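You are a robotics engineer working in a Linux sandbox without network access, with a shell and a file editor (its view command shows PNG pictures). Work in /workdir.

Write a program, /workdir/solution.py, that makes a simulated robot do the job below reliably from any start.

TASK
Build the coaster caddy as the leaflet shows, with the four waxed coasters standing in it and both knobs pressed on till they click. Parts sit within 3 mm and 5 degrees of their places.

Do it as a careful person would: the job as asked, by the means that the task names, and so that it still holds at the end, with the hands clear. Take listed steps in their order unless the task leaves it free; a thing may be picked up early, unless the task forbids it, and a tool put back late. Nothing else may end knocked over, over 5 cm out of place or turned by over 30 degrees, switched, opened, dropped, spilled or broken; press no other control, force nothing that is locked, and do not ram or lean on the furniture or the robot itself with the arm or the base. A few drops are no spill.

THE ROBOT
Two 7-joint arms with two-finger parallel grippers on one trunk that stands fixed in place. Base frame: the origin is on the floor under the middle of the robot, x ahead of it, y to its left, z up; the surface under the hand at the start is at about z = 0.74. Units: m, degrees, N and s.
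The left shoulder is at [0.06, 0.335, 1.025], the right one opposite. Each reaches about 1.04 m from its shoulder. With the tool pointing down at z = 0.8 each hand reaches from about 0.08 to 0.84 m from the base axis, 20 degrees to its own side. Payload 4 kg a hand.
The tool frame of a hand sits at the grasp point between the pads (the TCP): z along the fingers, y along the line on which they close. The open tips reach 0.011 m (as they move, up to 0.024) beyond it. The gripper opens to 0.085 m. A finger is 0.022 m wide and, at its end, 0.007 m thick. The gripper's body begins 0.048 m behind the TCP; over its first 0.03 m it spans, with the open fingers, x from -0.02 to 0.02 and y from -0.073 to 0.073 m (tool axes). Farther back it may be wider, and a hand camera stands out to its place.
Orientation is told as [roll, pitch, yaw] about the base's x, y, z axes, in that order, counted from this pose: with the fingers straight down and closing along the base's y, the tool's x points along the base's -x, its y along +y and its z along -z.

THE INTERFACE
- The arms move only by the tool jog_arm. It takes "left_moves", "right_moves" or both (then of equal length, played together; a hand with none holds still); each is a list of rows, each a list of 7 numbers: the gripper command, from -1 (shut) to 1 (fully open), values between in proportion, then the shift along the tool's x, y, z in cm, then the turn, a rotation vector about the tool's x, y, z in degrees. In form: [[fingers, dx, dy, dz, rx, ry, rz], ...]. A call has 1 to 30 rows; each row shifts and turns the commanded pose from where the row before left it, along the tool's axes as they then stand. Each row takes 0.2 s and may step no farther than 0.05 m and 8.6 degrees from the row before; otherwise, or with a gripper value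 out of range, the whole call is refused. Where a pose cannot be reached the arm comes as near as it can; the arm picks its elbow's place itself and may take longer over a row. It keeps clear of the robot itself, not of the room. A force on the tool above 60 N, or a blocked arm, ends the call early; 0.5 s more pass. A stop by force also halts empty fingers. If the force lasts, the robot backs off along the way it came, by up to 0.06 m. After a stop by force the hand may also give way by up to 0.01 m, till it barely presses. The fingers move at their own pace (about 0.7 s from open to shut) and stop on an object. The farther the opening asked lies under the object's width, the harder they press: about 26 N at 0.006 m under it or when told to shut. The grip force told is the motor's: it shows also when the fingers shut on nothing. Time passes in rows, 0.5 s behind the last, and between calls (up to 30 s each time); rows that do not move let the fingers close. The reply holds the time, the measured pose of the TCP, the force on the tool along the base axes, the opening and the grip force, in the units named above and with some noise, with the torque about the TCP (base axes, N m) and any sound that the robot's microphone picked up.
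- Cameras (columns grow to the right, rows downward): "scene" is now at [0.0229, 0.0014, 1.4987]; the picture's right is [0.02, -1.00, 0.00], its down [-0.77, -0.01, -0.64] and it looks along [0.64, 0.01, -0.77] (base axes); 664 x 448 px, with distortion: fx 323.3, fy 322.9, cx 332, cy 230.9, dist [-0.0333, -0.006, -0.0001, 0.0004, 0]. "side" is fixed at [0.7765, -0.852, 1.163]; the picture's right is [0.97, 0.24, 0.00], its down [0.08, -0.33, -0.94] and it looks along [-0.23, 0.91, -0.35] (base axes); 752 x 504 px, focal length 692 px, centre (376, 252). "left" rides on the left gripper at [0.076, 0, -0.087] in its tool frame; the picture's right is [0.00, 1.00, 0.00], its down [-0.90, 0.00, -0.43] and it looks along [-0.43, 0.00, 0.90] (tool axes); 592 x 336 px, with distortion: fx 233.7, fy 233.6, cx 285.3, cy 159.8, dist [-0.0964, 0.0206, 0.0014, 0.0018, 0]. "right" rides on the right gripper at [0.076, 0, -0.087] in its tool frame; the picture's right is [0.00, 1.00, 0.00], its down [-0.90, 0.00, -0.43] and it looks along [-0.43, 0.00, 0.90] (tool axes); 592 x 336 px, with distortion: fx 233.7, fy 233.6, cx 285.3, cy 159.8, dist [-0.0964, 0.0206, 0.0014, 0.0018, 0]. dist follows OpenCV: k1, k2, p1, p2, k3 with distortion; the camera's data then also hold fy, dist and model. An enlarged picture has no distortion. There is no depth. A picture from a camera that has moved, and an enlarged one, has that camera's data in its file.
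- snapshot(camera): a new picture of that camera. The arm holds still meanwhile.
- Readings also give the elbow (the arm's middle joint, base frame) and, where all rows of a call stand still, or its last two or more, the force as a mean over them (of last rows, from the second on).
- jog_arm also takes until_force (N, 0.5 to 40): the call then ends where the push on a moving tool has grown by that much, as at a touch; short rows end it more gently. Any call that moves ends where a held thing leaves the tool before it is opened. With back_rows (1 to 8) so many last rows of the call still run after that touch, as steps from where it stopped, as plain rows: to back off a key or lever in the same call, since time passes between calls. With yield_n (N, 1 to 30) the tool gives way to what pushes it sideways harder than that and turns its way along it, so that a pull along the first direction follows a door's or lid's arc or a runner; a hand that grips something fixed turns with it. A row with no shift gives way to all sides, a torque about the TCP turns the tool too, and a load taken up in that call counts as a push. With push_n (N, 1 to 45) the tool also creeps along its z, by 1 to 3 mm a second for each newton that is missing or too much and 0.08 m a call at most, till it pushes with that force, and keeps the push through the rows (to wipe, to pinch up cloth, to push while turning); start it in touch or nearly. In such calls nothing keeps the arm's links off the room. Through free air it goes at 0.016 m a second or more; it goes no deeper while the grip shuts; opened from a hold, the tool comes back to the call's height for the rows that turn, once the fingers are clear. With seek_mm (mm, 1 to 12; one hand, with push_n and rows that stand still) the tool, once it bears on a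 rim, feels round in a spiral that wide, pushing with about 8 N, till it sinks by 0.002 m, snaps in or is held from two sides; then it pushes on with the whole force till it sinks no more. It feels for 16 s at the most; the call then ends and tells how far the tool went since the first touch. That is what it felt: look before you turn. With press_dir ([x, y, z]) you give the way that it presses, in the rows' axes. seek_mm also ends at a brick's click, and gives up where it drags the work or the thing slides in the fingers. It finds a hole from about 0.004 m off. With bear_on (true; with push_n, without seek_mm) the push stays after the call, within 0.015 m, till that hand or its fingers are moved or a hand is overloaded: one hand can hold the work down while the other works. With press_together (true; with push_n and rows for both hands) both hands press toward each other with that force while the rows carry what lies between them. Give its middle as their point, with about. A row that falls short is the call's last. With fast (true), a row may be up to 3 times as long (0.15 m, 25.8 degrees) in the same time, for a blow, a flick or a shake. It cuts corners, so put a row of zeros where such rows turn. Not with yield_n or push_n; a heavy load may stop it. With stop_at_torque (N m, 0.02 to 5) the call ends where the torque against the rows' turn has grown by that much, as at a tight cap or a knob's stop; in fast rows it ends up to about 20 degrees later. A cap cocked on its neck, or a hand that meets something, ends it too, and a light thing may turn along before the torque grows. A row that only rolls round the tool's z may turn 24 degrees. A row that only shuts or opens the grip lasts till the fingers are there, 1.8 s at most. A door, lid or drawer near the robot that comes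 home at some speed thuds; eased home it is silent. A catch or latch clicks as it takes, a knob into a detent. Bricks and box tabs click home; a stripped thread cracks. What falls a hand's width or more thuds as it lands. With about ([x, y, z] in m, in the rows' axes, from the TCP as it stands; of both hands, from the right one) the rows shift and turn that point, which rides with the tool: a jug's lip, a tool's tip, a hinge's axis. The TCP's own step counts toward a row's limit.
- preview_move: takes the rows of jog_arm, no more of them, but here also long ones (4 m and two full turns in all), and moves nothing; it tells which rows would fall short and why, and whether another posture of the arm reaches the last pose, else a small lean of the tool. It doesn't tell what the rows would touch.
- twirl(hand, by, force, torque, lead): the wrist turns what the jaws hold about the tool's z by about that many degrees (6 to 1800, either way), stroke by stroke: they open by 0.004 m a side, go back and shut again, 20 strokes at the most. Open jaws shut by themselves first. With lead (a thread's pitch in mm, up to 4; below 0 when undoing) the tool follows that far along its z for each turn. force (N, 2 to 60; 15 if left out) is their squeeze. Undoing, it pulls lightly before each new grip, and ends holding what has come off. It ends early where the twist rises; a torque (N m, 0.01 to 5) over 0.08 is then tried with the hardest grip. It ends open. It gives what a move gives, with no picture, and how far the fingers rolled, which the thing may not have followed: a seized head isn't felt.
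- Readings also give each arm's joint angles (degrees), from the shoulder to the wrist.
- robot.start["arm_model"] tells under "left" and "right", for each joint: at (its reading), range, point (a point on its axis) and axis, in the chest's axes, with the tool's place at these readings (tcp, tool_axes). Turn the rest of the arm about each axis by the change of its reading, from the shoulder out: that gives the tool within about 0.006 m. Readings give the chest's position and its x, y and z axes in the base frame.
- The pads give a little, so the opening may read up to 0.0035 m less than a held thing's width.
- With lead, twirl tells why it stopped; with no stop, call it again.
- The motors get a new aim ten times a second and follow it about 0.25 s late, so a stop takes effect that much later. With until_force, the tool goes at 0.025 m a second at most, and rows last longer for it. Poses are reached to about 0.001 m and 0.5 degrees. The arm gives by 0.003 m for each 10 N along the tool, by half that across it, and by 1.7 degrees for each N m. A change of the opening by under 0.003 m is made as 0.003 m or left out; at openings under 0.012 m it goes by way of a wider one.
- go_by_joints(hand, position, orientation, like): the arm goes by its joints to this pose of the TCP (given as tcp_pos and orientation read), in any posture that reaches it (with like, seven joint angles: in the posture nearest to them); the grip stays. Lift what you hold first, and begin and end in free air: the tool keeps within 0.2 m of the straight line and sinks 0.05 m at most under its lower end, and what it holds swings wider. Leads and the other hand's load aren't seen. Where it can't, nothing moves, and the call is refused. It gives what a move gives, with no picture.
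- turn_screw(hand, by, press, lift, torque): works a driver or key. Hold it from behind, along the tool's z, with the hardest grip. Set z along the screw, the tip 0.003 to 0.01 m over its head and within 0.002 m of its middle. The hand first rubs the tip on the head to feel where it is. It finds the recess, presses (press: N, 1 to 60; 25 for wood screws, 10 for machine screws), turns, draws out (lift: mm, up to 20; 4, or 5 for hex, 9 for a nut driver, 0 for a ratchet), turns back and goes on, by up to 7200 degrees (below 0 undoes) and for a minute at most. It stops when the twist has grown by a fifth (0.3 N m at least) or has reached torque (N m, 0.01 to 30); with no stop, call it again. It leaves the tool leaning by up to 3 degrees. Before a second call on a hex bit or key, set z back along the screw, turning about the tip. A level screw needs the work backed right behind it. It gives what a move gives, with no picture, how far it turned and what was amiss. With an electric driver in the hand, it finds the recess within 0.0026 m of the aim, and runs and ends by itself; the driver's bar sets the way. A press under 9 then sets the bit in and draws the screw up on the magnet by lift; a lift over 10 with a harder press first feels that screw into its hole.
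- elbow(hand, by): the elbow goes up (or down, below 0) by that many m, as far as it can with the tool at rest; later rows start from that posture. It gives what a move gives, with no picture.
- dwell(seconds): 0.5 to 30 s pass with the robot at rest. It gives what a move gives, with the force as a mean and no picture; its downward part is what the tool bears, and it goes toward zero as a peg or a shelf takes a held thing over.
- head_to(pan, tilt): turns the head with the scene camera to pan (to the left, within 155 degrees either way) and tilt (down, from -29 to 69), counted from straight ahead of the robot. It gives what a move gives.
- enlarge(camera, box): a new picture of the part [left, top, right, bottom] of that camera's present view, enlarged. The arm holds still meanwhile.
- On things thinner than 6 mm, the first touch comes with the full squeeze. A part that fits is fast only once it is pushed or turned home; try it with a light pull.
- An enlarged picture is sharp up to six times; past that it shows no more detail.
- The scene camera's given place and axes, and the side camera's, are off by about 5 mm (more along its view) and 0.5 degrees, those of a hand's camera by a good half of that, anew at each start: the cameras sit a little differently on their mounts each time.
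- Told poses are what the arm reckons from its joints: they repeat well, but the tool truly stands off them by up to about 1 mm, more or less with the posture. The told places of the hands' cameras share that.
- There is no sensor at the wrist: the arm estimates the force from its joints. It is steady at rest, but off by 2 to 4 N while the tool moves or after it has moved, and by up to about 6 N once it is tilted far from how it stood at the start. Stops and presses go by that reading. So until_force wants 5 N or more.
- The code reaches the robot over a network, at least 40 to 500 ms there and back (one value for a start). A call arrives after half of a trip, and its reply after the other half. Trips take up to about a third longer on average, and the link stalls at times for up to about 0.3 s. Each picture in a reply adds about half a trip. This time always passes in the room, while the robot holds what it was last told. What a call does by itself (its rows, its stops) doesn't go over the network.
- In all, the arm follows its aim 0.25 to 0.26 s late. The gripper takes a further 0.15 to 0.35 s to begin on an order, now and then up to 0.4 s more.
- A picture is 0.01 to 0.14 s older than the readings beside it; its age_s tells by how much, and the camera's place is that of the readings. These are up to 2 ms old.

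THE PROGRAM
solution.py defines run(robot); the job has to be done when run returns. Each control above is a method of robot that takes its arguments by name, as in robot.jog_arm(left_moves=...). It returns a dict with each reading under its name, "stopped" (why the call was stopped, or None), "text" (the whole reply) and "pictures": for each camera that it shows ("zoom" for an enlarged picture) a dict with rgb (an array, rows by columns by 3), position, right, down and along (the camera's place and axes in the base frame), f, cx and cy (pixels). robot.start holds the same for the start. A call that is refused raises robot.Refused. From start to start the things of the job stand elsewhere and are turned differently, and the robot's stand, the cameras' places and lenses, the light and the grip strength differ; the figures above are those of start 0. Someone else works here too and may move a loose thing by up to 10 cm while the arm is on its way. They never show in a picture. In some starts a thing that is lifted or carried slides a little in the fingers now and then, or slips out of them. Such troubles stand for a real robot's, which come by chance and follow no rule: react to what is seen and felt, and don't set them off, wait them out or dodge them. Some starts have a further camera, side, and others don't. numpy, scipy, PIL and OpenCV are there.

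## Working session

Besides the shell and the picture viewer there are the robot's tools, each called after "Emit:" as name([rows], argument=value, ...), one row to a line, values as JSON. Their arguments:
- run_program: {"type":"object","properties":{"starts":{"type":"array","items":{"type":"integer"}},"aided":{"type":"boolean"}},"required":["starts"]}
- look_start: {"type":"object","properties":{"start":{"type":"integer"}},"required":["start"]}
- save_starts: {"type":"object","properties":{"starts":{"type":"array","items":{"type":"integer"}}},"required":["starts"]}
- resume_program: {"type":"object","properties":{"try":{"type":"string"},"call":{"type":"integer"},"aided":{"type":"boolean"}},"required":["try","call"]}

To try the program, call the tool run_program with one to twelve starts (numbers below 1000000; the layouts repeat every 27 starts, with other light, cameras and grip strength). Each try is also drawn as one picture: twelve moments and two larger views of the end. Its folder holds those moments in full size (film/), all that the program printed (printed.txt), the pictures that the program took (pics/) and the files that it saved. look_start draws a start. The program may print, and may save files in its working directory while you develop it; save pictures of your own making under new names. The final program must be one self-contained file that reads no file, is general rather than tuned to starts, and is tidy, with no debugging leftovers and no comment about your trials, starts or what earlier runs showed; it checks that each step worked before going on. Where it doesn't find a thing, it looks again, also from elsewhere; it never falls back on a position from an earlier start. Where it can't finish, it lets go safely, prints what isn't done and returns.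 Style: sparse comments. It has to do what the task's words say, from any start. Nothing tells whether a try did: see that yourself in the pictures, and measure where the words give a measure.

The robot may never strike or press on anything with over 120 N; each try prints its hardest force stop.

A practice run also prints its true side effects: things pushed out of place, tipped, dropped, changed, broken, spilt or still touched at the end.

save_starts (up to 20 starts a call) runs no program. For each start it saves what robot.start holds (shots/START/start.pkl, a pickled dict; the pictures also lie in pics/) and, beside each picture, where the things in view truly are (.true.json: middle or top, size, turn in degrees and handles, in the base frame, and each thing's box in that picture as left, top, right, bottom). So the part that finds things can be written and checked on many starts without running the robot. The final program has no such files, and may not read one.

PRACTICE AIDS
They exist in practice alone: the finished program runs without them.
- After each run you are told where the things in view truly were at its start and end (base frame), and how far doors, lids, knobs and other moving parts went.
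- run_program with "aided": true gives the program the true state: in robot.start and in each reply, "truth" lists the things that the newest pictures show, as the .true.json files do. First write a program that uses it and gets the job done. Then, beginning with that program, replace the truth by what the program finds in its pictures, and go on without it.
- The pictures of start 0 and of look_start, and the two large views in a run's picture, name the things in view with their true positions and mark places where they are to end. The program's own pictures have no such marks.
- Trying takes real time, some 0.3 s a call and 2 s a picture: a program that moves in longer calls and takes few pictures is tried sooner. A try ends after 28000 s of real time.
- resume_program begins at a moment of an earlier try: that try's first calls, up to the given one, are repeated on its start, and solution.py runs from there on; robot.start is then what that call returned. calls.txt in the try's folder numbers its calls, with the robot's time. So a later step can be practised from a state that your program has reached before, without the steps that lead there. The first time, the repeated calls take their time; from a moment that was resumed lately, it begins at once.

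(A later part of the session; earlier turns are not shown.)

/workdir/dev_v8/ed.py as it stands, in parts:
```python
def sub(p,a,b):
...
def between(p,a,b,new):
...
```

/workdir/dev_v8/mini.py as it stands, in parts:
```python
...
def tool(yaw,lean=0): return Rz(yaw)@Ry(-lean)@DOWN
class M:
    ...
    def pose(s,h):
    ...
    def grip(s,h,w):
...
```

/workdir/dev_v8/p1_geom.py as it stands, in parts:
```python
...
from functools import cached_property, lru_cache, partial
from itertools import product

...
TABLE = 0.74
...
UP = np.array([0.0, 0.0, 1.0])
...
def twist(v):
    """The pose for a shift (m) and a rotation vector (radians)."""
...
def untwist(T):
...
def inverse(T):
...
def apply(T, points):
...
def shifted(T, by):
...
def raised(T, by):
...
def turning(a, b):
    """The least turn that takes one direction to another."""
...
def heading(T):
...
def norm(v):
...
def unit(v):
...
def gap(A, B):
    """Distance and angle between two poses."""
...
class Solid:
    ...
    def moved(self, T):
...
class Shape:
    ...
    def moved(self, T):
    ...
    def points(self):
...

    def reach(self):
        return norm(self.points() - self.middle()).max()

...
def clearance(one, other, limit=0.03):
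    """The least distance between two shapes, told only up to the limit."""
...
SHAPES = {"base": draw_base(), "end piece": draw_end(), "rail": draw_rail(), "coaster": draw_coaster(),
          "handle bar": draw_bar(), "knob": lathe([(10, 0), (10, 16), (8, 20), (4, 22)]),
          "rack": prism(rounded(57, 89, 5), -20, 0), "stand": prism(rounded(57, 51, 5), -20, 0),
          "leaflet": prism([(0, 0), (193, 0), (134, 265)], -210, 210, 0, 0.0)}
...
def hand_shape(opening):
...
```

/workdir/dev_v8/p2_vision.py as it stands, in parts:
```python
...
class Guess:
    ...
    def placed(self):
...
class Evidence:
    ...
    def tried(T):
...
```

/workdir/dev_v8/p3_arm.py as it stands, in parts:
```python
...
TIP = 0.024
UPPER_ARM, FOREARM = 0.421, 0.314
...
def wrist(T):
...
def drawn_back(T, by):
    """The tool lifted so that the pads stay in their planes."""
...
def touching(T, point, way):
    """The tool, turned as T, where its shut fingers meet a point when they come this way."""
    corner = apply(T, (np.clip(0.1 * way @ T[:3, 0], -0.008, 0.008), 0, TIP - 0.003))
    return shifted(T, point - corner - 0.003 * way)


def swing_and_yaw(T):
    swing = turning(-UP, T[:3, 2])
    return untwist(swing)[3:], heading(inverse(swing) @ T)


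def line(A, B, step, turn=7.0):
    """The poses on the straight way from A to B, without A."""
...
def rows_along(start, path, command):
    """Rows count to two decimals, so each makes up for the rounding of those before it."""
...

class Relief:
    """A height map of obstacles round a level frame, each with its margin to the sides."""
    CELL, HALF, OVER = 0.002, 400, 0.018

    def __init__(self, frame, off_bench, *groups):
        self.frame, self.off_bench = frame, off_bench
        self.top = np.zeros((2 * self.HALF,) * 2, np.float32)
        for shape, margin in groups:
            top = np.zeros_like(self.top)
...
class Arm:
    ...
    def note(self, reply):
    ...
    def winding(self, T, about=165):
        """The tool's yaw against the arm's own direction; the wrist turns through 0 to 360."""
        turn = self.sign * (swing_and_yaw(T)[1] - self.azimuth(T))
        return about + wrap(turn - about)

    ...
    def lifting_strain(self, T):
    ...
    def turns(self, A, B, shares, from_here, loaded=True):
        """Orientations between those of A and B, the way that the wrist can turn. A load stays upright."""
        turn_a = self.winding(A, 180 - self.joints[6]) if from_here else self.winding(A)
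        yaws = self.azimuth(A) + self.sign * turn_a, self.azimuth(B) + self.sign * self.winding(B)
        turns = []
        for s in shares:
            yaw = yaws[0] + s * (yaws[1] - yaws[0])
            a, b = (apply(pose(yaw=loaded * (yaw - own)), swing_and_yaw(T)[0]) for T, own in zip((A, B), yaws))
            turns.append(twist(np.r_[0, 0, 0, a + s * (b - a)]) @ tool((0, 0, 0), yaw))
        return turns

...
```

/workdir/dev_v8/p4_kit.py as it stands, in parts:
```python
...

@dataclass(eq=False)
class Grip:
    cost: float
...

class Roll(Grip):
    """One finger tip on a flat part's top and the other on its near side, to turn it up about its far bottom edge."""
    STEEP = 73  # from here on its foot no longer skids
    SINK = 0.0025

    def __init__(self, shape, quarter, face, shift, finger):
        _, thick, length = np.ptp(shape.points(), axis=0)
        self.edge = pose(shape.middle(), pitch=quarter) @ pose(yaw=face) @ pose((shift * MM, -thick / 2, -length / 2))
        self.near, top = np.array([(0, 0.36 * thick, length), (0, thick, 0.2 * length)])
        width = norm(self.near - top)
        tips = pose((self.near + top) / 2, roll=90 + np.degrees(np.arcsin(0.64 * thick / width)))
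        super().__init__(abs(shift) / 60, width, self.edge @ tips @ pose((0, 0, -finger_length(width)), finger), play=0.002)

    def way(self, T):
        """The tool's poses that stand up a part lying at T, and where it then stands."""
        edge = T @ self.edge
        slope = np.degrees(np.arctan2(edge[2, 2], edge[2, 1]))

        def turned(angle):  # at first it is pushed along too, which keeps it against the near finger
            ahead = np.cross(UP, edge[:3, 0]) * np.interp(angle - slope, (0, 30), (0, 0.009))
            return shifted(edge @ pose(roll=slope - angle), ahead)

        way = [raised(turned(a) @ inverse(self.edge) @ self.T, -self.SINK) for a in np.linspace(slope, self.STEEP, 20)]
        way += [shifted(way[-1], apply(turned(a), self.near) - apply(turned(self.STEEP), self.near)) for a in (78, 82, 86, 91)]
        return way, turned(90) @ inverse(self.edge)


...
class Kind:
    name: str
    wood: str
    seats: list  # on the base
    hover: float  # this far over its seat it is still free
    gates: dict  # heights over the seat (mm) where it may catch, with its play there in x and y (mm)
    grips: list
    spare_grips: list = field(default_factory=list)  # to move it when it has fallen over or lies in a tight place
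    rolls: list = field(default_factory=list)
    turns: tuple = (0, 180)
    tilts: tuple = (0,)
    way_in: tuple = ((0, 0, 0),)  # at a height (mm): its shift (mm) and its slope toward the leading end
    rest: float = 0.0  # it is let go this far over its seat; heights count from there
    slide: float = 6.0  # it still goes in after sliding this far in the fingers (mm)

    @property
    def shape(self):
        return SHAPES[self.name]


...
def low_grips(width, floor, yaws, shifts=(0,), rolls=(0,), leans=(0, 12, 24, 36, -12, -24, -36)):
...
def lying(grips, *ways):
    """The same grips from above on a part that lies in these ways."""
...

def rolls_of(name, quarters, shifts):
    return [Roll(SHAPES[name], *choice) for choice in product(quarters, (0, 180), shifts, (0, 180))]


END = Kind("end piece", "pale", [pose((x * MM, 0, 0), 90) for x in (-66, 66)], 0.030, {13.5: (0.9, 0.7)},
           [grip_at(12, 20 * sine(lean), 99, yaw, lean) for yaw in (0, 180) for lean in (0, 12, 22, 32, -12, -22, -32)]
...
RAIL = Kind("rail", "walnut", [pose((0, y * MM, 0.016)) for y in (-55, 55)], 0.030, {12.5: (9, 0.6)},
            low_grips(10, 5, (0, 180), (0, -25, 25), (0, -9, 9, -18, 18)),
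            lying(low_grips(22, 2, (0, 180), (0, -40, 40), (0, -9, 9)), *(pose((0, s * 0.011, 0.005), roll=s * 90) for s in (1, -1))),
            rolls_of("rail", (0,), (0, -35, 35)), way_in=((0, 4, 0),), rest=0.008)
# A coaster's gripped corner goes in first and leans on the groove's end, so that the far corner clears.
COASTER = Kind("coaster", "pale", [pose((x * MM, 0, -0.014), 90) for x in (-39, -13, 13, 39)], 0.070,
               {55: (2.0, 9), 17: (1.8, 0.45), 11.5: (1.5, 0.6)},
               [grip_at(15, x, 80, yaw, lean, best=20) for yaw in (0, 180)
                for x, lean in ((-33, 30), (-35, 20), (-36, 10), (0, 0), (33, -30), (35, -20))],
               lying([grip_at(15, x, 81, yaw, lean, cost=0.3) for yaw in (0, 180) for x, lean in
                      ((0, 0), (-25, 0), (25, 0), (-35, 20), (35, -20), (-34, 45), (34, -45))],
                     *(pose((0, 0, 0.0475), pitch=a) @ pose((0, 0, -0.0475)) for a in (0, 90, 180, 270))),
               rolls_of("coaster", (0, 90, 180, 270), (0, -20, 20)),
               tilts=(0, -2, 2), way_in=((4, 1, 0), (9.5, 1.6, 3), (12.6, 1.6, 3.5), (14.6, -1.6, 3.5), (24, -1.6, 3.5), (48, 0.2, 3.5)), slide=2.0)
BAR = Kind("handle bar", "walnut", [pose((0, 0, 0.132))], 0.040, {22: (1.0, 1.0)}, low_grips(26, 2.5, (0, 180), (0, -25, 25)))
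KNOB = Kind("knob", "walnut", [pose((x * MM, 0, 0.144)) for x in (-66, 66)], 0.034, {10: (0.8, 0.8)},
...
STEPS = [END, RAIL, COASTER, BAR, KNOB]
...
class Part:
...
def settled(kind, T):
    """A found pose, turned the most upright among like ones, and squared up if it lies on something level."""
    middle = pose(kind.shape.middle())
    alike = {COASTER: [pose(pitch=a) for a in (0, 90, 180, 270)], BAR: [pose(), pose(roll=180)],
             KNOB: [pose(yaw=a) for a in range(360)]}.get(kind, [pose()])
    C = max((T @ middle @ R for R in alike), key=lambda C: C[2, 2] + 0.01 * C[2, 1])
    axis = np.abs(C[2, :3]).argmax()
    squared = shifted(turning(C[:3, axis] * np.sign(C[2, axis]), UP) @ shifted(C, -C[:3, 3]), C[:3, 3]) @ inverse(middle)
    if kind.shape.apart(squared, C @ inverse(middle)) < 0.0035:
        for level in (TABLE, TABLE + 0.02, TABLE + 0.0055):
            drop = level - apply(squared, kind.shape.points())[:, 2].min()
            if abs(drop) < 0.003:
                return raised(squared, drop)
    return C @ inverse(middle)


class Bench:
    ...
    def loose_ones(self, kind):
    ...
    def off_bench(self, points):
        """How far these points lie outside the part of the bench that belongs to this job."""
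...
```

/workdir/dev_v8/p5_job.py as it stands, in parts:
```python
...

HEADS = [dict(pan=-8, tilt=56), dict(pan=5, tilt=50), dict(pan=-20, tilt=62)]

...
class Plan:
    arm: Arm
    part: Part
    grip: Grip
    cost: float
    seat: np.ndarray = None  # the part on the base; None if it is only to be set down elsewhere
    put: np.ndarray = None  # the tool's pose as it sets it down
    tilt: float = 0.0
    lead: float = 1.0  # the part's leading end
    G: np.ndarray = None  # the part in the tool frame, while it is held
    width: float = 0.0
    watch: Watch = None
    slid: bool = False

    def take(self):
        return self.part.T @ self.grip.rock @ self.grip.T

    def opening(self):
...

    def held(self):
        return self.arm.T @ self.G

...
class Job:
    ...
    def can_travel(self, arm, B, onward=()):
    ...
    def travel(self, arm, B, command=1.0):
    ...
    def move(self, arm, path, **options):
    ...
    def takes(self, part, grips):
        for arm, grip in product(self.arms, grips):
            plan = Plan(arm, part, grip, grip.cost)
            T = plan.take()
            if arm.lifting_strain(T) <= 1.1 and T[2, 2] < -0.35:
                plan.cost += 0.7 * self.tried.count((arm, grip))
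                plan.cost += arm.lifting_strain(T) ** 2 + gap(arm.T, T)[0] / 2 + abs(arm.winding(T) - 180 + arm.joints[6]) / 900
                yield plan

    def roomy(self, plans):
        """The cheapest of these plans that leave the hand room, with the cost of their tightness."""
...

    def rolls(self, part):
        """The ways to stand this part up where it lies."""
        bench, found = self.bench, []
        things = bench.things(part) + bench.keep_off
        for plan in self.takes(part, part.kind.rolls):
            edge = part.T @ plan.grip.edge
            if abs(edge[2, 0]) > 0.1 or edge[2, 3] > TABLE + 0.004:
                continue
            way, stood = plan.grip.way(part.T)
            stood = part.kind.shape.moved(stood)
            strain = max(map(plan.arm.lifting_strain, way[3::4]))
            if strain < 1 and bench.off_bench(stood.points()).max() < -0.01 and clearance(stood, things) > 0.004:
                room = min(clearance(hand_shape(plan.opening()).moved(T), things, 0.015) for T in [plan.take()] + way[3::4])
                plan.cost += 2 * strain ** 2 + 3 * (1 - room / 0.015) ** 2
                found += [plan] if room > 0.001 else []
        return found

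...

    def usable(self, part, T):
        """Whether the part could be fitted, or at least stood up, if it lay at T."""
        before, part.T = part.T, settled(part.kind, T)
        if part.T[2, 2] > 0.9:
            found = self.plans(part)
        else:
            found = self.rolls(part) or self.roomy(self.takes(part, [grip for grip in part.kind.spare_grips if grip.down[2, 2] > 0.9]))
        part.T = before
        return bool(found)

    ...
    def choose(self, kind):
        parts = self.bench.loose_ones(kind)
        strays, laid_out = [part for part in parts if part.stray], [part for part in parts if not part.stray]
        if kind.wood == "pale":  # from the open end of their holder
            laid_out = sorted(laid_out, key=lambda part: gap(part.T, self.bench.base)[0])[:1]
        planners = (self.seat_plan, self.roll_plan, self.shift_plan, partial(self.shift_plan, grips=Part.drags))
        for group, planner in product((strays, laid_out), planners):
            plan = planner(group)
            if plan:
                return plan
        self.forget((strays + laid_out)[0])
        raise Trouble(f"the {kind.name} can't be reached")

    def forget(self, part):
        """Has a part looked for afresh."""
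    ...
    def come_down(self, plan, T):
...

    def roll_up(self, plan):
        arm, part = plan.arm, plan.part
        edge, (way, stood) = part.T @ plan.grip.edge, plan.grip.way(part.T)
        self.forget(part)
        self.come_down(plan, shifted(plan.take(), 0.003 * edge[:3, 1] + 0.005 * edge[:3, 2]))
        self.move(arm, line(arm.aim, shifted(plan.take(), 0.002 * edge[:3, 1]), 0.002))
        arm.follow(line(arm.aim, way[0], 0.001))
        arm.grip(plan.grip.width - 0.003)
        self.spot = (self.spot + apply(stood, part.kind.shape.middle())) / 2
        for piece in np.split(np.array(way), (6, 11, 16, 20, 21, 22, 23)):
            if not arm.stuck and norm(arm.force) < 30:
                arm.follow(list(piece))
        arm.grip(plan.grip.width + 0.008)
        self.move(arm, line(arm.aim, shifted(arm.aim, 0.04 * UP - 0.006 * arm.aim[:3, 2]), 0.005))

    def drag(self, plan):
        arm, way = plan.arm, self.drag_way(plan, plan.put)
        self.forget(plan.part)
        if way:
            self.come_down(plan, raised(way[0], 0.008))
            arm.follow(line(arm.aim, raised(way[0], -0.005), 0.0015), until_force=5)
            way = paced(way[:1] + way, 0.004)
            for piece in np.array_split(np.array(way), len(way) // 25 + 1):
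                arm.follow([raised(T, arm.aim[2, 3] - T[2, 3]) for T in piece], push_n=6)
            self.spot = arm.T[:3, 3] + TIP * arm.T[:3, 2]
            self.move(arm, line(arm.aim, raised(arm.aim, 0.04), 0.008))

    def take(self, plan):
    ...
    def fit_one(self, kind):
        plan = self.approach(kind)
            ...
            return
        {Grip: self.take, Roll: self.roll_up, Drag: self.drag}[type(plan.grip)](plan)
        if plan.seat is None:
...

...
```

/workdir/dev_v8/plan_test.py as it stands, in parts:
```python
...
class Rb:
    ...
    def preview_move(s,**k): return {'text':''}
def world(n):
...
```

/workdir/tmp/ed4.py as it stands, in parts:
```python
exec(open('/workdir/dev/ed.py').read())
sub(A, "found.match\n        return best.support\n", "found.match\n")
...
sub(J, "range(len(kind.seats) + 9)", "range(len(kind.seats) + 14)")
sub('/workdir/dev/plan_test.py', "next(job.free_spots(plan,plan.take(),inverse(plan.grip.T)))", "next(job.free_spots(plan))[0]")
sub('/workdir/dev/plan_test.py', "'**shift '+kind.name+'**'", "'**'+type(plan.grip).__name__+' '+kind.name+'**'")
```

```bash
cd /workdir; cat dev/ed.py; cat > tmp/ed1.py <<'E'
exec(open('/workdir/dev/ed.py').read())
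sub(A, '''    corner = apply(T, (np.clip(0.1 * way @ T[:3, 0], -0.008, 0.008), 0, TIP - 0.003))
    return shifted(T, point - corner - 0.003 * way)
''', '''    way, half = way @ T[:3, :3], np.array([0.008, 0.0065])
    corner = np.r_[np.clip(0.1 * way[:2], -half, half), TIP - 0.003] + 0.003 * unit(way * (1, 0, 1))
    return shifted(T, point - apply(T, corner))
''')
sub(A, '''def swing_and_yaw(T):
    swing = turning(-UP, T[:3, 2])
    return untwist(swing)[3:], heading(inverse(swing) @ T)
''', '''def swing_of(T):
    return untwist(turning(-UP, T[:3, 2]))[3:]


def yaw_of(T):
    """The tool's yaw once it is swung back to point down."""
    return np.degrees(np.arctan2(-T[1, 0] - T[0, 1], T[1, 1] - T[0, 0]))
''')
sub(A, "swing_and_yaw(T)[1]", "yaw_of(T)")
sub(A, "swing_and_yaw(T)[0]", "swing_of(T)")
sub(A, '''class Relief:''', '''def turn_over(shape, A, B, lift):
    """A part's poses as it is lifted from A, turned about its middle and set down at B."""
    middle, level = pose(shape.middle()), shape.bottom(A) + lift
    turn, across = untwist(inverse(A) @ B) * (0, 0, 0, 1, 1, 1), ((B - A) @ middle)[:3, 3]
    way = [shifted(A @ middle @ twist(s * turn) @ inverse(middle), s * across) for s in np.linspace(0, 1, 25)]
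    way = [raised(T, level - shape.bottom(T)) for T in way]
    return [A, (A + way[0]) / 2] + way + [(way[-1] + B) / 2, B]


class Relief:''')
sub(G, '''    def reach(self):''', '''    def bottom(self, T):
        return apply(T, self.points())[:, 2].min()

    def reach(self):''')
between(K, "class Roll(Grip):", "@dataclass(eq=False)\nclass Kind:", '''class Clamp(Grip):
    """Shut fingers against one end of a part; the other hand's press on the opposite end, and the two turn it."""

    def outward(self):
        return self.down[0, :3] * np.sign((self.down @ self.T)[0, 3])

    def off(self, by):
        return shifted(self.T, by * self.outward())


''')
sub(K, "    rolls: list = field(default_factory=list)\n", "    clamps: list = field(default_factory=list)  # a list for each way in which it may be stood up\n")
between(K, "def rolls_of(", "END = Kind(", '''def clamps_of(name, *turns):
    shape, grips = SHAPES[name], []
    middle, (length, thick, _) = pose(shape.middle()), np.ptp(shape.points(), axis=0)
    for end, side, roll, lean, yaw in product((1, -1), (1, -1), (35, 47, 59), (8, 20), range(0, 360, 30)):
        turned = pose(roll=side * roll) @ pose(pitch=end * lean) @ tool((0, 0, 0), yaw)
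        T = touching(turned, (end * length / 2, -side * min(0.15 * thick, 0.0018), 0), np.array([-end, 0, 0]))
        grips.append(Clamp(0.0, 0.0, middle @ T, play=0.0))
    return [lying(grips, middle @ turn @ inverse(middle)) for turn in turns]


''')
sub(K, 'rolls_of("rail", (0,), (0, -35, 35))', 'clamps_of("rail", pose(), pose(roll=90), pose(roll=-90))')
sub(K, 'rolls_of("coaster", (0, 90, 180, 270), (0, -20, 20))', 'clamps_of("coaster", *(pose(pitch=a) for a in (0, 90, 180, 270)))')
sub(K, '''low_grips(26, 2.5, (0, 180), (0, -25, 25)))''', '''low_grips(26, 2.5, (0, 180), (0, -25, 25)),
           clamps=clamps_of("handle bar", pose(), pose(roll=180)))''')
sub(K, "drop = level - apply(squared, kind.shape.points())[:, 2].min()", "drop = level - kind.shape.bottom(squared)")
sub(J, '''    put: np.ndarray = None  # the tool's pose as it sets it down
''', '''    put: np.ndarray = None  # the tool's pose as it sets it down
    mate: "Plan" = None  # the other hand's share, if two hands turn it
    lift: float = 0.0
''')
sub(J, '''            if arm.lifting_strain(T) <= 1.1 and T[2, 2] < -0.35:''', '''            if T[2, 2] < -0.35 and arm.lifting_strain(T) <= 1.1:''')
between(J, "    def rolls(self, part):", "    def usable(self", '''    def clamp_halves(self, plans, way, things):
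        """The best of these plans for one hand to follow a part on its way."""
        rated, best = [], []
        for plan in plans:
            poses = [P @ plan.grip.T for P in way[2::6] + way[-1:]]
            strain = max(plan.arm.lifting_strain(poses[-1]), *map(plan.arm.strain, poses))
            rated += [(plan.cost + 2 * strain ** 2, plan, poses)] if strain < 1 and poses[-1][2, 2] < -0.35 else []
        for cost, plan, poses in sorted(rated, key=lambda item: item[0]):
            if len(best) >= 3 and cost > sorted(other.cost for other in best)[2]:
                break
            room = min(self.bench.room(P @ plan.grip.off(STAND_OFF), 0.0, plan.part) for P in (way[0], way[-1]))
            for T in poses:
                room = clearance(hand_shape(0.0).moved(T), things, room) if room > 0.001 else room
            best += [replace(plan, cost=cost + 3 * (1 - room / 0.012) ** 2, put=poses[-1])] if room > 0.001 else []
        return sorted(best, key=lambda plan: plan.cost)[:3]

    def clamp_plans(self, part, shifts=((0, 0),), lifts=(0.012,)):
        """The ways for two hands to stand this part up, where it lies or near by."""
        shape, things, halves = part.kind.shape, self.bench.things(part) + self.bench.keep_off, {}
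        for shift, lift, grips in product(shifts, lifts, part.kind.clamps):
            down = grips[0].down
            x, y, _ = part.T[:3, :3] @ down[0, :3]
            P = pose(yaw=np.degrees(np.arctan2(y, x))) @ down
            P = shifted(P, np.r_[(part.middle() - apply(P, shape.middle()))[:2] + shift, TABLE - shape.bottom(P)])
            if gap(part.T, P)[1] > 110 or settled(part.kind, P)[2, 2] < part.T[2, 2] + 0.1:
                continue
            way = turn_over(shape, part.T, P, lift)
            if (self.bench.off_bench(apply(P, shape.points())).max() > -0.015 or clearance(shape.moved(P), things) < 0.006
                    or any(clearance(shape.moved(T), things, 0.002) < 0.002 for T in way[5::3])):
                continue
            if grips[0] not in halves:
                halves[grips[0]] = list(self.takes(part, grips))
            for end in (1, -1):
                if end * y > -0.3:  # the arms don't cross
                    mine = ([plan for plan in halves[grips[0]] if plan.arm is arm and plan.grip.outward() @ down[0, :3] * end * arm.sign > 0]
                            for arm in self.arms)
                    for one, other in product(*(self.clamp_halves(plans, way, things) for plans in mine)):
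                        if clearance(*(hand_shape(0.0).moved(plan.grip.T) for plan in (one, other))) > 0.02:
                            yield replace(one, mate=other, lift=lift, cost=one.cost + other.cost - end * y)

    def clamp_plan(self, parts):
        shifts = sorted(product(np.arange(-3, 4) * 0.03, repeat=2), key=norm)
        plans = [plan for part in parts for plan in islice(self.clamp_plans(part, shifts, (0.012, 0.035)), 30)]
        for plan in sorted(plans, key=lambda plan: plan.cost)[:10]:
            if all(self.can_travel(half.arm, drawn_back(half.take(), 0.06), [P @ half.grip.T for P in plan.turn()])
                   for half in (plan.mate, plan)):
                return plan
        return None

''')
sub(J, '''            found = self.rolls(part) or self.roomy(self.takes(part, [grip for grip in part.kind.spare_grips if grip.down[2, 2] > 0.9]))
''', '''            upright = [grip for grip in part.kind.spare_grips if grip.down[2, 2] > 0.9]
            found = next(self.clamp_plans(part), None) or self.roomy(self.takes(part, upright))
''')
sub(J, "self.roll_plan, ", "self.clamp_plan, ")
sub(J, '''    def held(self):''', '''    def turn(self):
        return turn_over(self.part.kind.shape, self.part.T, self.put @ inverse(self.grip.T), self.lift)

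    def held(self):''')
between(J, "    def roll_up(self, plan):", "    def drag(self, plan):", '''    def both_rows(self, plan, steps):
        """Rows for two hands, from a part's poses and how far the fingers are to be off its ends."""
        return {half.arm.side + "_moves": rows_along(half.arm.aim, [P @ half.grip.off(by) for P, by in steps], -1.0)
                for half in (plan, plan.mate)}

    def move_both(self, plan, steps):
        reply = self.robot.jog_arm(**self.both_rows(plan, steps))
        for half in (plan, plan.mate):
            half.arm.note(reply)
            aim = steps[-1][0] @ half.grip.off(steps[-1][1])
            half.arm.aim = half.arm.T if reply["stopped"] or gap(aim, half.arm.T)[0] > 0.008 else aim

    def turn_up(self, plan):
        """Clamps a fallen part between the two hands and stands it up."""
        part, way, halves = plan.part, plan.turn(), (plan, plan.mate)
        self.forget(part)
        self.tried.append((plan.mate.arm, plan.mate.grip))
        self.come_down(plan, part.T @ plan.grip.off(STAND_OFF))
        self.travel(plan.mate.arm, drawn_back(part.T @ plan.mate.grip.off(STAND_OFF), 0.06), -1.0)
        self.come_down(plan.mate, part.T @ plan.mate.grip.off(STAND_OFF))
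        turn = [(P, -SQUEEZE) for P in way + [raised(way[-1], -0.001)]]
        if "fall short" not in self.robot.preview_move(**self.both_rows(plan, turn))["text"]:
            self.move_both(plan, [(part.T, by) for by in np.linspace(STAND_OFF, -SQUEEZE, 10)])
            if sum(half.arm.force @ apply(shifted(part.T, -part.T[:3, 3]), half.grip.outward()) for half in halves) > 6:
                self.move_both(plan, turn)
                part.T, part.rough = settled(part.kind, way[-1]), False
                self.bench.loose.append(part)
                self.spot = part.middle()
        at = plan.arm.aim @ inverse(plan.grip.off(norm(plan.arm.aim[:3, 3] - plan.mate.arm.aim[:3, 3]) / 2
                                                  - norm(plan.grip.T[:3, 3] - plan.mate.grip.T[:3, 3]) / 2))
        self.move_both(plan, [(at, by) for by in np.linspace(0, STAND_OFF, 6)])
        for half in halves:
            self.move(half.arm, line(half.arm.aim, drawn_back(half.arm.aim, 0.07), 0.008))

''')
sub(J, "Roll: self.roll_up", "Clamp: self.turn_up")
sub(J, '''HEADS = [''', '''STAND_OFF, SQUEEZE = 0.008, 0.004  # of a clamping hand from the part's end
HEADS = [''')
sub(G, "from itertools import product", "from itertools import islice, product")
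E
python3 tmp/ed1.py; ./mk.sh; cat dev/h.py; cat dev/plan_test.py
```

```text
def sub(p,a,b):
    s=open(p).read(); assert s.count(a)>=1,(p,a); open(p,'w').write(s.replace(a,b))
def between(p,a,b,new):
    s=open(p).read(); i=s.index(a); j=s.index(b,i); open(p,'w').write(s[:i]+new+s[j:])
G,V,A,K,J,D=['/workdir/dev/'+n+'.py' for n in ('p1_geom','p2_vision','p3_arm','p4_kit','p5_job','dbg')]
2326 solution.py
exec(open('/workdir/dev/lib.py').read().replace('os.path.abspath(__file__)','"/workdir/dev/x"'))
exec(open('/workdir/dev/h.py').read())
LOG=lambda *a: None
class Rb:
    Refused=KeyError
    def preview_move(s,**k): return {'text':''}
def world(n):
    tr=truth_of(n); r=Rb(); r.start=pickle.load(open(f'/workdir/shots/{n}/start.pkl','rb'))
    job=Job(r); b=job.bench
    g=lambda nm:[t for t in tr if t['name']==nm]
    base=g('caddy base'); co=g('waxed coaster'); en=g('caddy end piece')
    if not base or len(co)<4 or len(en)<2: return None
    c=np.mean([t['centre'] for t in co],0); e=np.mean([t['centre'] for t in en],0)
    yaw=np.degrees(np.arctan2(*(e-c)[1::-1]))
    b.base=pose((*base[0]['centre'][:2],.76),base[0]['yaw'])
    for name,p in (('rack',c),('stand',e)):
        b.fixed[name]=pose((*p[:2],.76),yaw+90); k,sl=HOLDERS[name]; b.loose+=[Part(k,b.fixed[name]@S,False) for S in sl]
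    row=pose((*e[:2],TABLE),yaw)
    b.row=row; b.rough=set()
    lf=g('coaster caddy leaflet')
    u=apply(inverse(row),lf[0]['centre']) if lf else (-.225,.2)
    b.fixed['leaflet']=row@pose((u[0],u[1]-0.0965,0))
    zones = [(165, 500, -220, 50, 16), (160, 500, 50, 200, 130), (190, 500, 160, 200, 420), (-600, 500, 320, 360, 600)]
    b.keep_off = total(slab(rectangle(*zone[:4]), 0, zone[4]) for zone in zones).moved(row)
    for nm,k in (('caddy rail',RAIL),('caddy handle bar',BAR),('caddy knob',KNOB)):
        b.loose+=[Part(k,pose((*t['centre'][:2],TABLE),0 if k is KNOB else t['yaw'])) for t in g(nm)]
    for a in job.arms: a.T=a.aim=a.rest; a.joints=[0]*6+[180-a.winding(a.rest)]
    return job
if __name__=='__main__':
  for n in map(int,sys.argv[1:]):
    job=world(n)
    if not job: print(n,'no truth'); continue
    b=job.bench; out=[]; t=time.time()
    for kind in STEPS:
        while b.free_seats(kind):
            if not any(p.kind is kind for p in b.loose): out.append(kind.name[0]+'?'); break
            try: plan=job.choose(kind)
            except Trouble as e: out.append('**'+kind.name+'**'); b.fitted+=[Part(kind,S) for S in b.free_seats(kind)]; b.loose=[p for p in b.loose if p.kind is not kind]; break
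            if plan.seat is None: out.append('**'+type(plan.grip).__name__+' '+kind.name+'**'); b.loose.remove(plan.part); b.loose.append(Part(kind,next(job.free_spots(plan))[0],False,True)); continue
            take=plan.take(); ar=b.things(plan.part)+b.keep_off; put=job.goal(plan)
            way,roomy,toll=job.carry_way(plan,take,raised(put,kind.hover)); G=inverse(plan.grip.T)
            body=hand_shape(plan.grip.width)+kind.shape.moved(G); cl=min(clearance(body.moved(T),ar,0.02) for T in paced(way[5:],0.005)[::2]) if os.environ.get('CL') else 0
            hi=max((T@G)[2,3] for T in way)-TABLE
            rk=gap(plan.grip.rock,np.eye(4))[1]
            out.append('%s%s%.1f[%d%s %d/%d h%d n%d/%d c%d]'%(kind.name[0].upper(),plan.arm.side[0],plan.cost,round(-np.degrees(np.arcsin(plan.grip.T[2,0]))),'r%d'%round(rk) if rk>1 else '',b.room(take,plan.grip.width+.016,plan.part)*1000,b.room(put,plan.grip.width+.004,plan.part)*1000,hi*1000,roomy,len(way),cl*1000))
            b.loose.remove(plan.part); plan.part.T=plan.seat; b.fitted.append(plan.part)
    print(n,' '.join(out),'%.0fs'%(time.time()-t),flush=True)
```

```bash
cd /workdir; cat > tmp/ed2.py <<'E'
exec(open('/workdir/dev/ed.py').read())
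between(J, "    def both_rows(self, plan, steps):", "    def drag(self, plan):", '''    def move_both(self, paths):
        """Moves two arms through their poses together; False if they can't or are stopped."""
        rows = {arm.side + "_moves": rows_along(arm.aim, path, arm.command) for arm, path in paths.items()}
        if "fall short" in self.robot.preview_move(**rows)["text"]:
            return False
        reply = self.robot.jog_arm(**rows)
        for arm, path in paths.items():
            arm.note(reply)
            arm.aim = arm.T if reply["stopped"] or gap(path[-1], arm.T)[0] > 0.008 else path[-1]
        return not reply["stopped"]

    def turn_up(self, plan):
        """Clamps a fallen part between the two hands and stands it up."""
        part, way, halves = plan.part, plan.turn(), {half.arm: half.grip for half in (plan, plan.mate)}
        self.forget(part)
        self.tried.append((plan.mate.arm, plan.mate.grip))
        self.come_down(plan, part.T @ plan.grip.off(STAND_OFF))
        self.travel(plan.mate.arm, drawn_back(part.T @ plan.mate.grip.off(STAND_OFF), 0.06), -1.0)
        self.come_down(plan.mate, part.T @ plan.mate.grip.off(STAND_OFF))
        self.move_both({arm: [part.T @ grip.off(by) for by in np.linspace(STAND_OFF, -SQUEEZE, 10)] for arm, grip in halves.items()})
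        squeezed = sum(arm.force @ part.T[:3, :3] @ grip.outward() for arm, grip in halves.items()) > 6
        if squeezed and self.move_both({arm: [P @ grip.off(-SQUEEZE) for P in way] for arm, grip in halves.items()}):
            part.T, part.rough = settled(part.kind, way[-1]), False
            self.bench.loose.append(part)
            self.spot = part.middle()
        self.move_both({arm: [arm.aim @ inverse(grip.T) @ grip.off(by) for by in np.linspace(0, STAND_OFF + SQUEEZE, 8)]
                        for arm, grip in halves.items()})
        for arm in halves:
            self.move(arm, line(arm.aim, drawn_back(arm.aim, 0.07), 0.008))

''')
sub(A, "    return [A, (A + way[0]) / 2] + way + [(way[-1] + B) / 2, B]\n", "    return [A, (A + way[0]) / 2] + way + [(way[-1] + B) / 2, B, B]\n")
E
python3 tmp/ed2.py; ./mk.sh; cat > dev/fall_test.py <<'E'
exec(open('/workdir/dev/plan_test.py').read().split("if __name__")[0])
def P(T): return "(%.0f %.0f %.0f | %s)" % (*(T[:3, 3] * 1000), np.round(Rotation.from_matrix(T[:3, :3]).as_euler("xyz", degrees=True)))
def fallen(n, kind, rng):
    job=world(n)
    if not job: return None, None
    b=job.bench
    for k in STEPS[:STEPS.index(kind)]:
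        b.fitted+=[Part(k,S) for S in k.seats]; b.loose=[p for p in b.loose if p.kind is not k]
    mine=sorted(b.loose_ones(kind),key=lambda p:gap(p.T,b.base)[0])
    if len(mine)<len(kind.seats): return None, None
    k=rng.integers(len(kind.seats))
    b.fitted+=[Part(kind,S) for S in kind.seats[:k]]
    for p in mine[:k+1]: b.loose.remove(p)
    src=mine[k].middle()
    for _ in range(2000):
        c=src+rng.random()*(b.base[:3,3]-src)+np.r_[rng.normal(0,0.08,2),0]
        T=pose(yaw=rng.uniform(0,360))@pose(roll=90*rng.choice([-1,1]))
        T=shifted(T,np.r_[c[:2]-apply(T,kind.shape.middle())[:2],TABLE-kind.shape.bottom(T)])
        if b.off_bench(apply(T,kind.shape.points())).max()<0 and clearance(kind.shape.moved(T),b.things()+b.keep_off)>0.001: break
    part=Part(kind,settled(kind,T),False,True); b.loose=[p for p in b.loose if p.kind is not kind or kind is COASTER]+[part]
    return job,part
if __name__=='__main__':
  kind={'c':COASTER,'r':RAIL,'b':BAR}[sys.argv[1]]
  for n in map(int,sys.argv[2:]):
    rng=np.random.default_rng(n)
    job,part=fallen(n%27,kind,rng)
    if not job: continue
    b=job.bench; out=[np.round(part.middle()*1000)[:2]]; t=time.time()
    for _ in range(6):
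        for planner in (job.seat_plan, job.clamp_plan, job.shift_plan, partial(job.shift_plan, grips=Part.drags)):
            plan=planner([part])
            if plan: break
        if not plan: out.append('**NONE**'); break
        if plan.seat is not None: out.append('seat%.1f'%plan.cost); break
        Pn=settled(kind,plan.put@inverse(plan.grip.T))
        out.append('%s %.1f d%.0f %.0fs'%(type(plan.grip).__name__,plan.cost,1000*norm(apply(Pn,kind.shape.middle())-part.middle()),time.time()-t))
        part.T=Pn
    print(n,*out,'%.0fs'%(time.time()-t),flush=True)
E
(timeout 550 python3 dev/fall_test.py c $(seq 0 26) > tmp/fc.txt 2>&1 &) ; timeout 550 python3 dev/fall_test.py r $(seq 0 26) > tmp/fr.txt 2>&1; cat tmp/fc.txt tmp/fr.txt
```

```text
2322 solution.py
0 [454.  48.] **NONE** 35s
1 [357.  53.] Clamp 4.4 d78 63s seat4.5 65s
2 [476. -19.] Clamp 1.6 d40 3s seat4.9 5s
3 [370. 134.] Clamp 3.4 d50 19s seat4.6 22s
4 [428. 211.] **NONE** 130s
5 [306.  84.] **NONE** 29s
6 [369.  71.] **NONE** 134s
7 [359. 128.] Clamp 3.5 d50 4s seat4.5 6s
0 [613. -42.] **NONE** 81s
1 [406.  49.] **NONE** 167s
2 [468. -27.] **NONE** 132s
```

```bash
cd /workdir; cat > tmp/t1.py <<'E'
exec(open('/workdir/dev/fall_test.py').read().split("\nif __name__")[0])
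kind={'c':COASTER,'r':RAIL}[sys.argv[1]]; n=int(sys.argv[2])
job,part=fallen(n%27,kind,np.random.default_rng(n)); b=job.bench
print(P(part.T), 'row', np.round(apply(inverse(b.row),part.middle())*1000), 'base', P(b.base))
things=b.things(part)+b.keep_off
for grips in kind.clamps:
    t=time.time(); hs=list(job.takes(part,grips)); down=grips[0].down
    x,y,_=part.T[:3,:3]@down[0,:3]
    Pn = pose(yaw=np.degrees(np.arctan2(y, x))) @ down
    Pn = shifted(Pn, np.r_[(part.middle() - apply(Pn, kind.shape.middle()))[:2], TABLE - kind.shape.bottom(Pn)])
    print('axis %.2f %.2f'%(x,y),'n',len(hs),'turn %.0f'%gap(part.T,Pn)[1],'%.2fs'%(time.time()-t))
    if gap(part.T,Pn)[1]>110: continue
    way=turn_over(kind.shape,part.T,Pn,0.012)
    for arm,end in product(job.arms,(1,-1)):
        mine=[p for p in hs if p.arm is arm and p.grip.outward()@down[0,:3]*end>0]
        st=[max(arm.strain(W@p.grip.T) for W in way[2::6]) for p in mine]
        low=[hand_shape(0).bottom(p.take())-TABLE for p in mine]
        t=time.time(); rm=[b.room(part.T@p.grip.off(0.008),0,part) for p in mine]; t=time.time()-t
        rm2=[b.room(Pn@p.grip.off(0.008),0,part) for p in mine]
        st,low,rm,rm2=map(np.array,(st,low,rm,rm2))
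        print('  ',arm.side,end,len(mine),'strain ok',(st<1).sum(),'table ok',(low>0).sum(),'room',(rm>0.001).sum(),'room2',(rm2>0.001).sum(),'all',((st<1)&(rm>0.001)&(rm2>0.001)).sum(),'%.2fs'%t)
im=np.full((700,700,3),255,np.uint8)
for sh,c in ((things,(90,90,90)),(part.placed(),(255,0,0))):
    for s in sh.solids:
        w=s.wire; px=np.c_[350-w[:,1]*700,700-w[:,0]*700].astype(np.int32); cv2.polylines(im,[cv2.convexHull(px)],True,c,1)
cv2.imwrite('/workdir/tmp/o%s%d.png'%(sys.argv[1],n),im)
E
python3 tmp/t1.py c 0; python3 tmp/t1.py r 1;  python3 tmp/t1.py c 5; python3 tmp/t1.py c 6 >/dev/null; python3 dev/mont.py tmp/o.png 2 0.8 tmp/oc0.png tmp/or1.png tmp/oc5.png tmp/oc6.png
```

```text
(473 91 747 | [ 90.   0. -24.]) row [-368. -130.    7.] base (670 28 760 | [  0.   0. -44.])
axis 0.91 -0.41 n 248 turn 90 0.06s
   left 1 52 strain ok 52 table ok 26 room 26 room2 6 all 4 0.27s
   left -1 72 strain ok 72 table ok 28 room 28 room2 72 all 28 0.32s
   right 1 72 strain ok 0 table ok 28 room 28 room2 6 all 0 0.34s
   right -1 52 strain ok 4 table ok 26 room 26 room2 52 all 4 0.26s
axis -0.41 -0.91 n 252 turn 90 0.06s
   left 1 72 strain ok 20 table ok 28 room 28 room2 71 all 4 0.31s
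   left -1 36 strain ok 0 table ok 16 room 2 room2 0 all 0 0.19s
   right 1 72 strain ok 72 table ok 28 room 28 room2 71 all 27 0.33s
   right -1 72 strain ok 0 table ok 28 room 4 room2 7 all 0 0.35s
axis -0.91 0.41 n 168 turn 90 0.05s
   left 1 72 strain ok 72 table ok 28 room 24 room2 72 all 24 0.33s
   left -1 72 strain ok 48 table ok 28 room 0 room2 71 all 0 0.45s
   right 1 24 strain ok 0 table ok 14 room 14 room2 24 all 0 0.13s
   right -1 0 strain ok 0 table ok 0 room 0 room2 0 all 0 0.00s
axis 0.41 0.91 n 146 turn 90 0.04s
   left 1 38 strain ok 0 table ok 18 room 0 room2 37 all 0 0.22s
   left -1 24 strain ok 24 table ok 14 room 14 room2 24 all 14 0.14s
   right 1 12 strain ok 12 table ok 8 room 0 room2 12 all 0 0.08s
   right -1 72 strain ok 72 table ok 28 room 28 room2 72 all 28 0.32s
(407 60 745 | [-90.   0. 175.]) row [-304.  -79.    5.] base (477 -79 760 | [ 0.  0. 97.])
axis -1.00 0.09 n 204 turn 90 0.05s
   left 1 72 strain ok 0 table ok 2 room 2 room2 37 all 0 0.24s
   left -1 36 strain ok 36 table ok 2 room 0 room2 0 all 0 0.12s
   right 1 24 strain ok 8 table ok 2 room 2 room2 5 all 0 0.08s
   right -1 72 strain ok 0 table ok 2 room 0 room2 0 all 0 0.22s
axis -1.00 0.09 n 0 turn 180 0.00s
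axis -1.00 0.09 n 300 turn 0 0.09s
   left 1 72 strain ok 72 table ok 0 room 0 room2 0 all 0 0.22s
   left -1 96 strain ok 96 table ok 0 room 0 room2 0 all 0 0.29s
   right 1 60 strain ok 60 table ok 0 room 0 room2 0 all 0 0.18s
   right -1 72 strain ok 72 table ok 0 room 0 room2 0 all 0 0.21s
(283 43 747 | [ 90.   0. 152.]) row [-439. -129.    7.] base (428 -176 760 | [  0.   0. -90.])
axis -0.88 0.47 n 136 turn 90 0.04s
   left 1 16 strain ok 0 table ok 6 room 6 room2 16 all 0 0.07s
   left -1 72 strain ok 72 table ok 28 room 0 room2 49 all 0 0.37s
   right 1 24 strain ok 0 table ok 14 room 14 room2 24 all 0 0.14s
   right -1 24 strain ok 12 table ok 14 room 0 room2 11 all 0 0.15s
axis 0.47 0.88 n 288 turn 90 0.06s
   left 1 72 strain ok 0 table ok 28 room 0 room2 72 all 0 0.42s
   left -1 72 strain ok 0 table ok 28 room 15 room2 72 all 0 0.39s
   right 1 72 strain ok 72 table ok 28 room 0 room2 72 all 0 0.42s
   right -1 72 strain ok 36 table ok 28 room 15 room2 72 all 8 0.37s
axis 0.88 -0.47 n 192 turn 90 0.05s
   left 1 72 strain ok 72 table ok 28 room 6 room2 11 all 0 0.37s
   left -1 36 strain ok 0 table ok 18 room 18 room2 36 all 0 0.17s
   right 1 60 strain ok 12 table ok 24 room 6 room2 6 all 0 0.32s
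   right -1 24 strain ok 0 table ok 14 room 14 room2 24 all 0 0.12s
axis -0.47 -0.88 n 124 turn 90 0.04s
   left 1 14 strain ok 2 table ok 10 room 10 room2 0 all 0 0.09s
   left -1 0 strain ok 0 table ok 0 room 0 room2 0 all 0 0.00s
   right 1 38 strain ok 36 table ok 20 room 20 room2 11 all 3 0.20s
   right -1 72 strain ok 60 table ok 28 room 28 room2 0 all 0 0.32s
```

View /workdir/tmp/o.png

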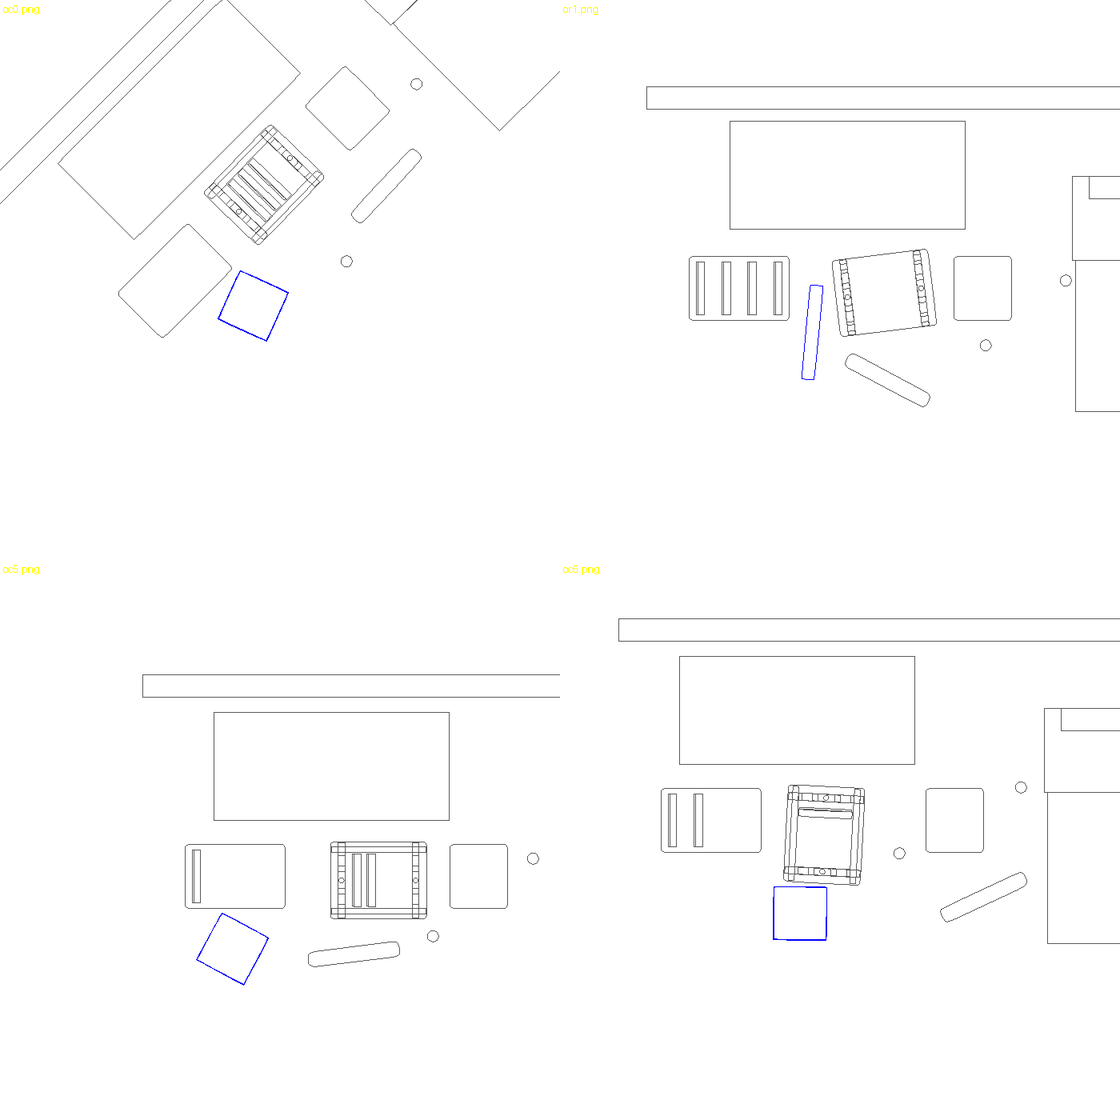

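```bash
cd /workdir; cat > tmp/t2.py <<'E'
exec(open('/workdir/dev/fall_test.py').read().split("\nif __name__")[0])
job=world(11); L=job.arms[0]
def terms(self,T):
    reach = wrist(T) - self.shoulder
    distance, turn = norm(reach), self.winding(T)
    bend = np.arccos(np.clip((distance ** 2 + FOREARM ** 2 - UPPER_ARM ** 2) / (2 * distance * FOREARM), -1, 1))
    rise = np.arcsin(reach[2] / distance) - bend
    fold = np.degrees(np.arccos(np.r_[unit(reach[:2]) * np.cos(rise), np.sin(rise)] @ T[:3, 2]))
    v=[(distance - 0.67) / 0.055, (0.34 - distance) / 0.07,(fold - 98) / 16, (25 - fold) / 25, (0.22 - norm(wrist(T)[:2])) / 0.12]
    return '%s%3.1f'%('FNfst'[np.argmax(v)],max(0,max(v)))
for p in ((0.33,0.15),(0.33,-0.1),(0.4,0.1),(0.4,-0.2),(0.5,0.1),(0.55,-0.15)):
    print(p)
    for lam in (10,25,40,55):
        row=[]
        for roll in (-70,-55,-40,-20,0,20,40,55,70):
            T=pose((p[0],p[1]+0.05,0.76))@pose(pitch=roll)@pose(roll=-lam)@tool((0,0,0),150)
            row.append(terms(L,shifted(T,-TIP*T[:3,2])))
        print('  lam',lam,*row)
for n in range(27):
    j=world(n)
    if j: print(n,'row yaw %.0f'%heading(j.bench.row),[np.round(apply(j.bench.row,(u,-0.15,0))[:2]*1000).astype(int).tolist() for u in (-.45,-.225,0)])
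E
python3 tmp/t2.py
```

```text
(0.33, 0.15)
  lam 10 N2.4 N3.3 N3.5 N2.3 N0.7 s0.0 s0.0 f0.0 f0.3
  lam 25 N2.5 N3.5 N3.7 N2.5 N1.0 N0.0 s0.0 f0.0 f0.0
  lam 40 N2.0 N2.6 N2.7 N2.0 N0.8 N0.0 N0.0 f0.0 f0.0
  lam 55 N1.2 N1.5 N1.5 N1.1 N0.4 N0.0 N0.0 f0.0 f0.0
(0.33, -0.1)
  lam 10 t1.6 t1.3 t0.8 s0.5 s0.0 s0.0 f0.0 f0.0 f0.8
  lam 25 t1.0 N1.1 N1.2 N0.6 s0.3 s0.0 s0.0 f0.0 f0.0
  lam 40 N1.3 N1.8 N1.8 N1.3 N0.3 s0.0 s0.0 f0.0 f0.0
  lam 55 f2.6 f1.7 N1.7 N1.3 N0.6 N0.0 N0.0 f0.0 f0.0
(0.4, 0.1)
  lam 10 N2.0 N2.5 N2.3 N1.1 s0.1 s0.0 f0.0 f0.0 f1.2
  lam 25 f3.9 f2.9 N2.6 N1.4 N0.0 s0.0 f0.0 f0.0 f0.7
  lam 40 N1.9 N2.3 N2.1 N1.2 N0.0 s0.0 f0.0 f0.0 f0.2
  lam 55 N1.0 N1.2 N1.1 N0.6 N0.0 N0.0 f0.0 f0.0 f0.0
(0.4, -0.2)
  lam 10 t0.8 t0.5 t0.1 s0.1 s0.0 F0.0 F0.5 F1.4 F2.2
  lam 25 t0.9 t0.6 t0.1 s0.7 s0.0 s0.0 F0.0 F0.3 F1.1
  lam 40 t0.4 N0.2 N0.1 s0.0 s0.0 s0.0 s0.0 F0.0 F0.0
  lam 55 f0.6 N0.3 N0.2 N0.0 N0.0 s0.0 s0.0 f0.0 f0.0
(0.5, 0.1)
  lam 10 N1.5 N1.6 N1.1 s0.9 s0.0 s0.0 f0.0 f1.6 f2.8
  lam 25 f1.8 N1.8 N1.3 s0.0 s0.0 s0.0 f0.0 f0.8 f2.5
  lam 40 N1.0 N1.1 N0.8 N0.0 s0.0 s0.0 f0.0 f0.3 f1.3
  lam 55 N0.0 N0.1 N0.0 N0.0 s0.0 f0.0 f0.0 f0.0 f0.5
(0.55, -0.15)
  lam 10 t0.0 t0.0 s0.0 s0.1 F0.0 F0.8 F2.3 F3.3 F4.1
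  lam 25 t0.0 t0.0 s0.0 s0.6 s0.0 F0.0 F1.4 F2.4 F3.2
  lam 40 N0.0 N0.0 s0.0 s0.0 s0.0 F0.0 F0.4 F1.3 F2.1
  lam 55 f0.0 N0.0 N0.0 s0.0 s0.0 s0.0 F0.0 F0.3 F0.9
0 row yaw -45 [[382, 92], [541, -67], [700, -226]]
1 row yaw -90 [[335, 195], [335, -30], [335, -255]]
2 row yaw -45 [[382, 92], [541, -67], [700, -226]]
3 row yaw -90 [[385, 245], [385, 20], [385, -205]]
4 row yaw -90 [[385, 195], [385, -30], [385, -255]]
5 row yaw -90 [[285, 95], [285, -130], [285, -355]]
6 row yaw -90 [[385, 245], [385, 20], [385, -205]]
7 row yaw -90 [[335, 145], [335, -80], [335, -305]]
8 row yaw -90 [[285, 95], [285, -130], [285, -355]]
9 row yaw -90 [[385, 145], [385, -80], [385, -305]]
10 row yaw -90 [[385, 245], [385, 20], [385, -205]]
11 row yaw -90 [[385, 245], [385, 20], [385, -205]]
12 row yaw -90 [[285, 145], [285, -80], [285, -305]]
13 row yaw -90 [[285, 145], [285, -80], [285, -305]]
14 row yaw -90 [[485, 145], [485, -80], [485, -305]]
15 row yaw -90 [[285, 45], [285, -180], [285, -405]]
16 row yaw -90 [[335, 95], [335, -130], [335, -355]]
17 row yaw -45 [[311, 163], [470, 4], [629, -156]]
18 row yaw -90 [[285, 145], [285, -80], [285, -305]]
19 row yaw -45 [[382, 92], [541, -67], [700, -226]]
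20 row yaw -90 [[335, 145], [335, -80], [335, -305]]
21 row yaw -90 [[285, 45], [285, -180], [285, -405]]
22 row yaw -45 [[382, 92], [541, -67], [700, -226]]
23 row yaw -90 [[335, 195], [335, -30], [335, -255]]
24 row yaw -90 [[285, 145], [285, -80], [285, -305]]
25 row yaw -90 [[385, 145], [385, -80], [385, -305]]
26 row yaw -90 [[285, 145], [285, -80], [285, -305]]
```

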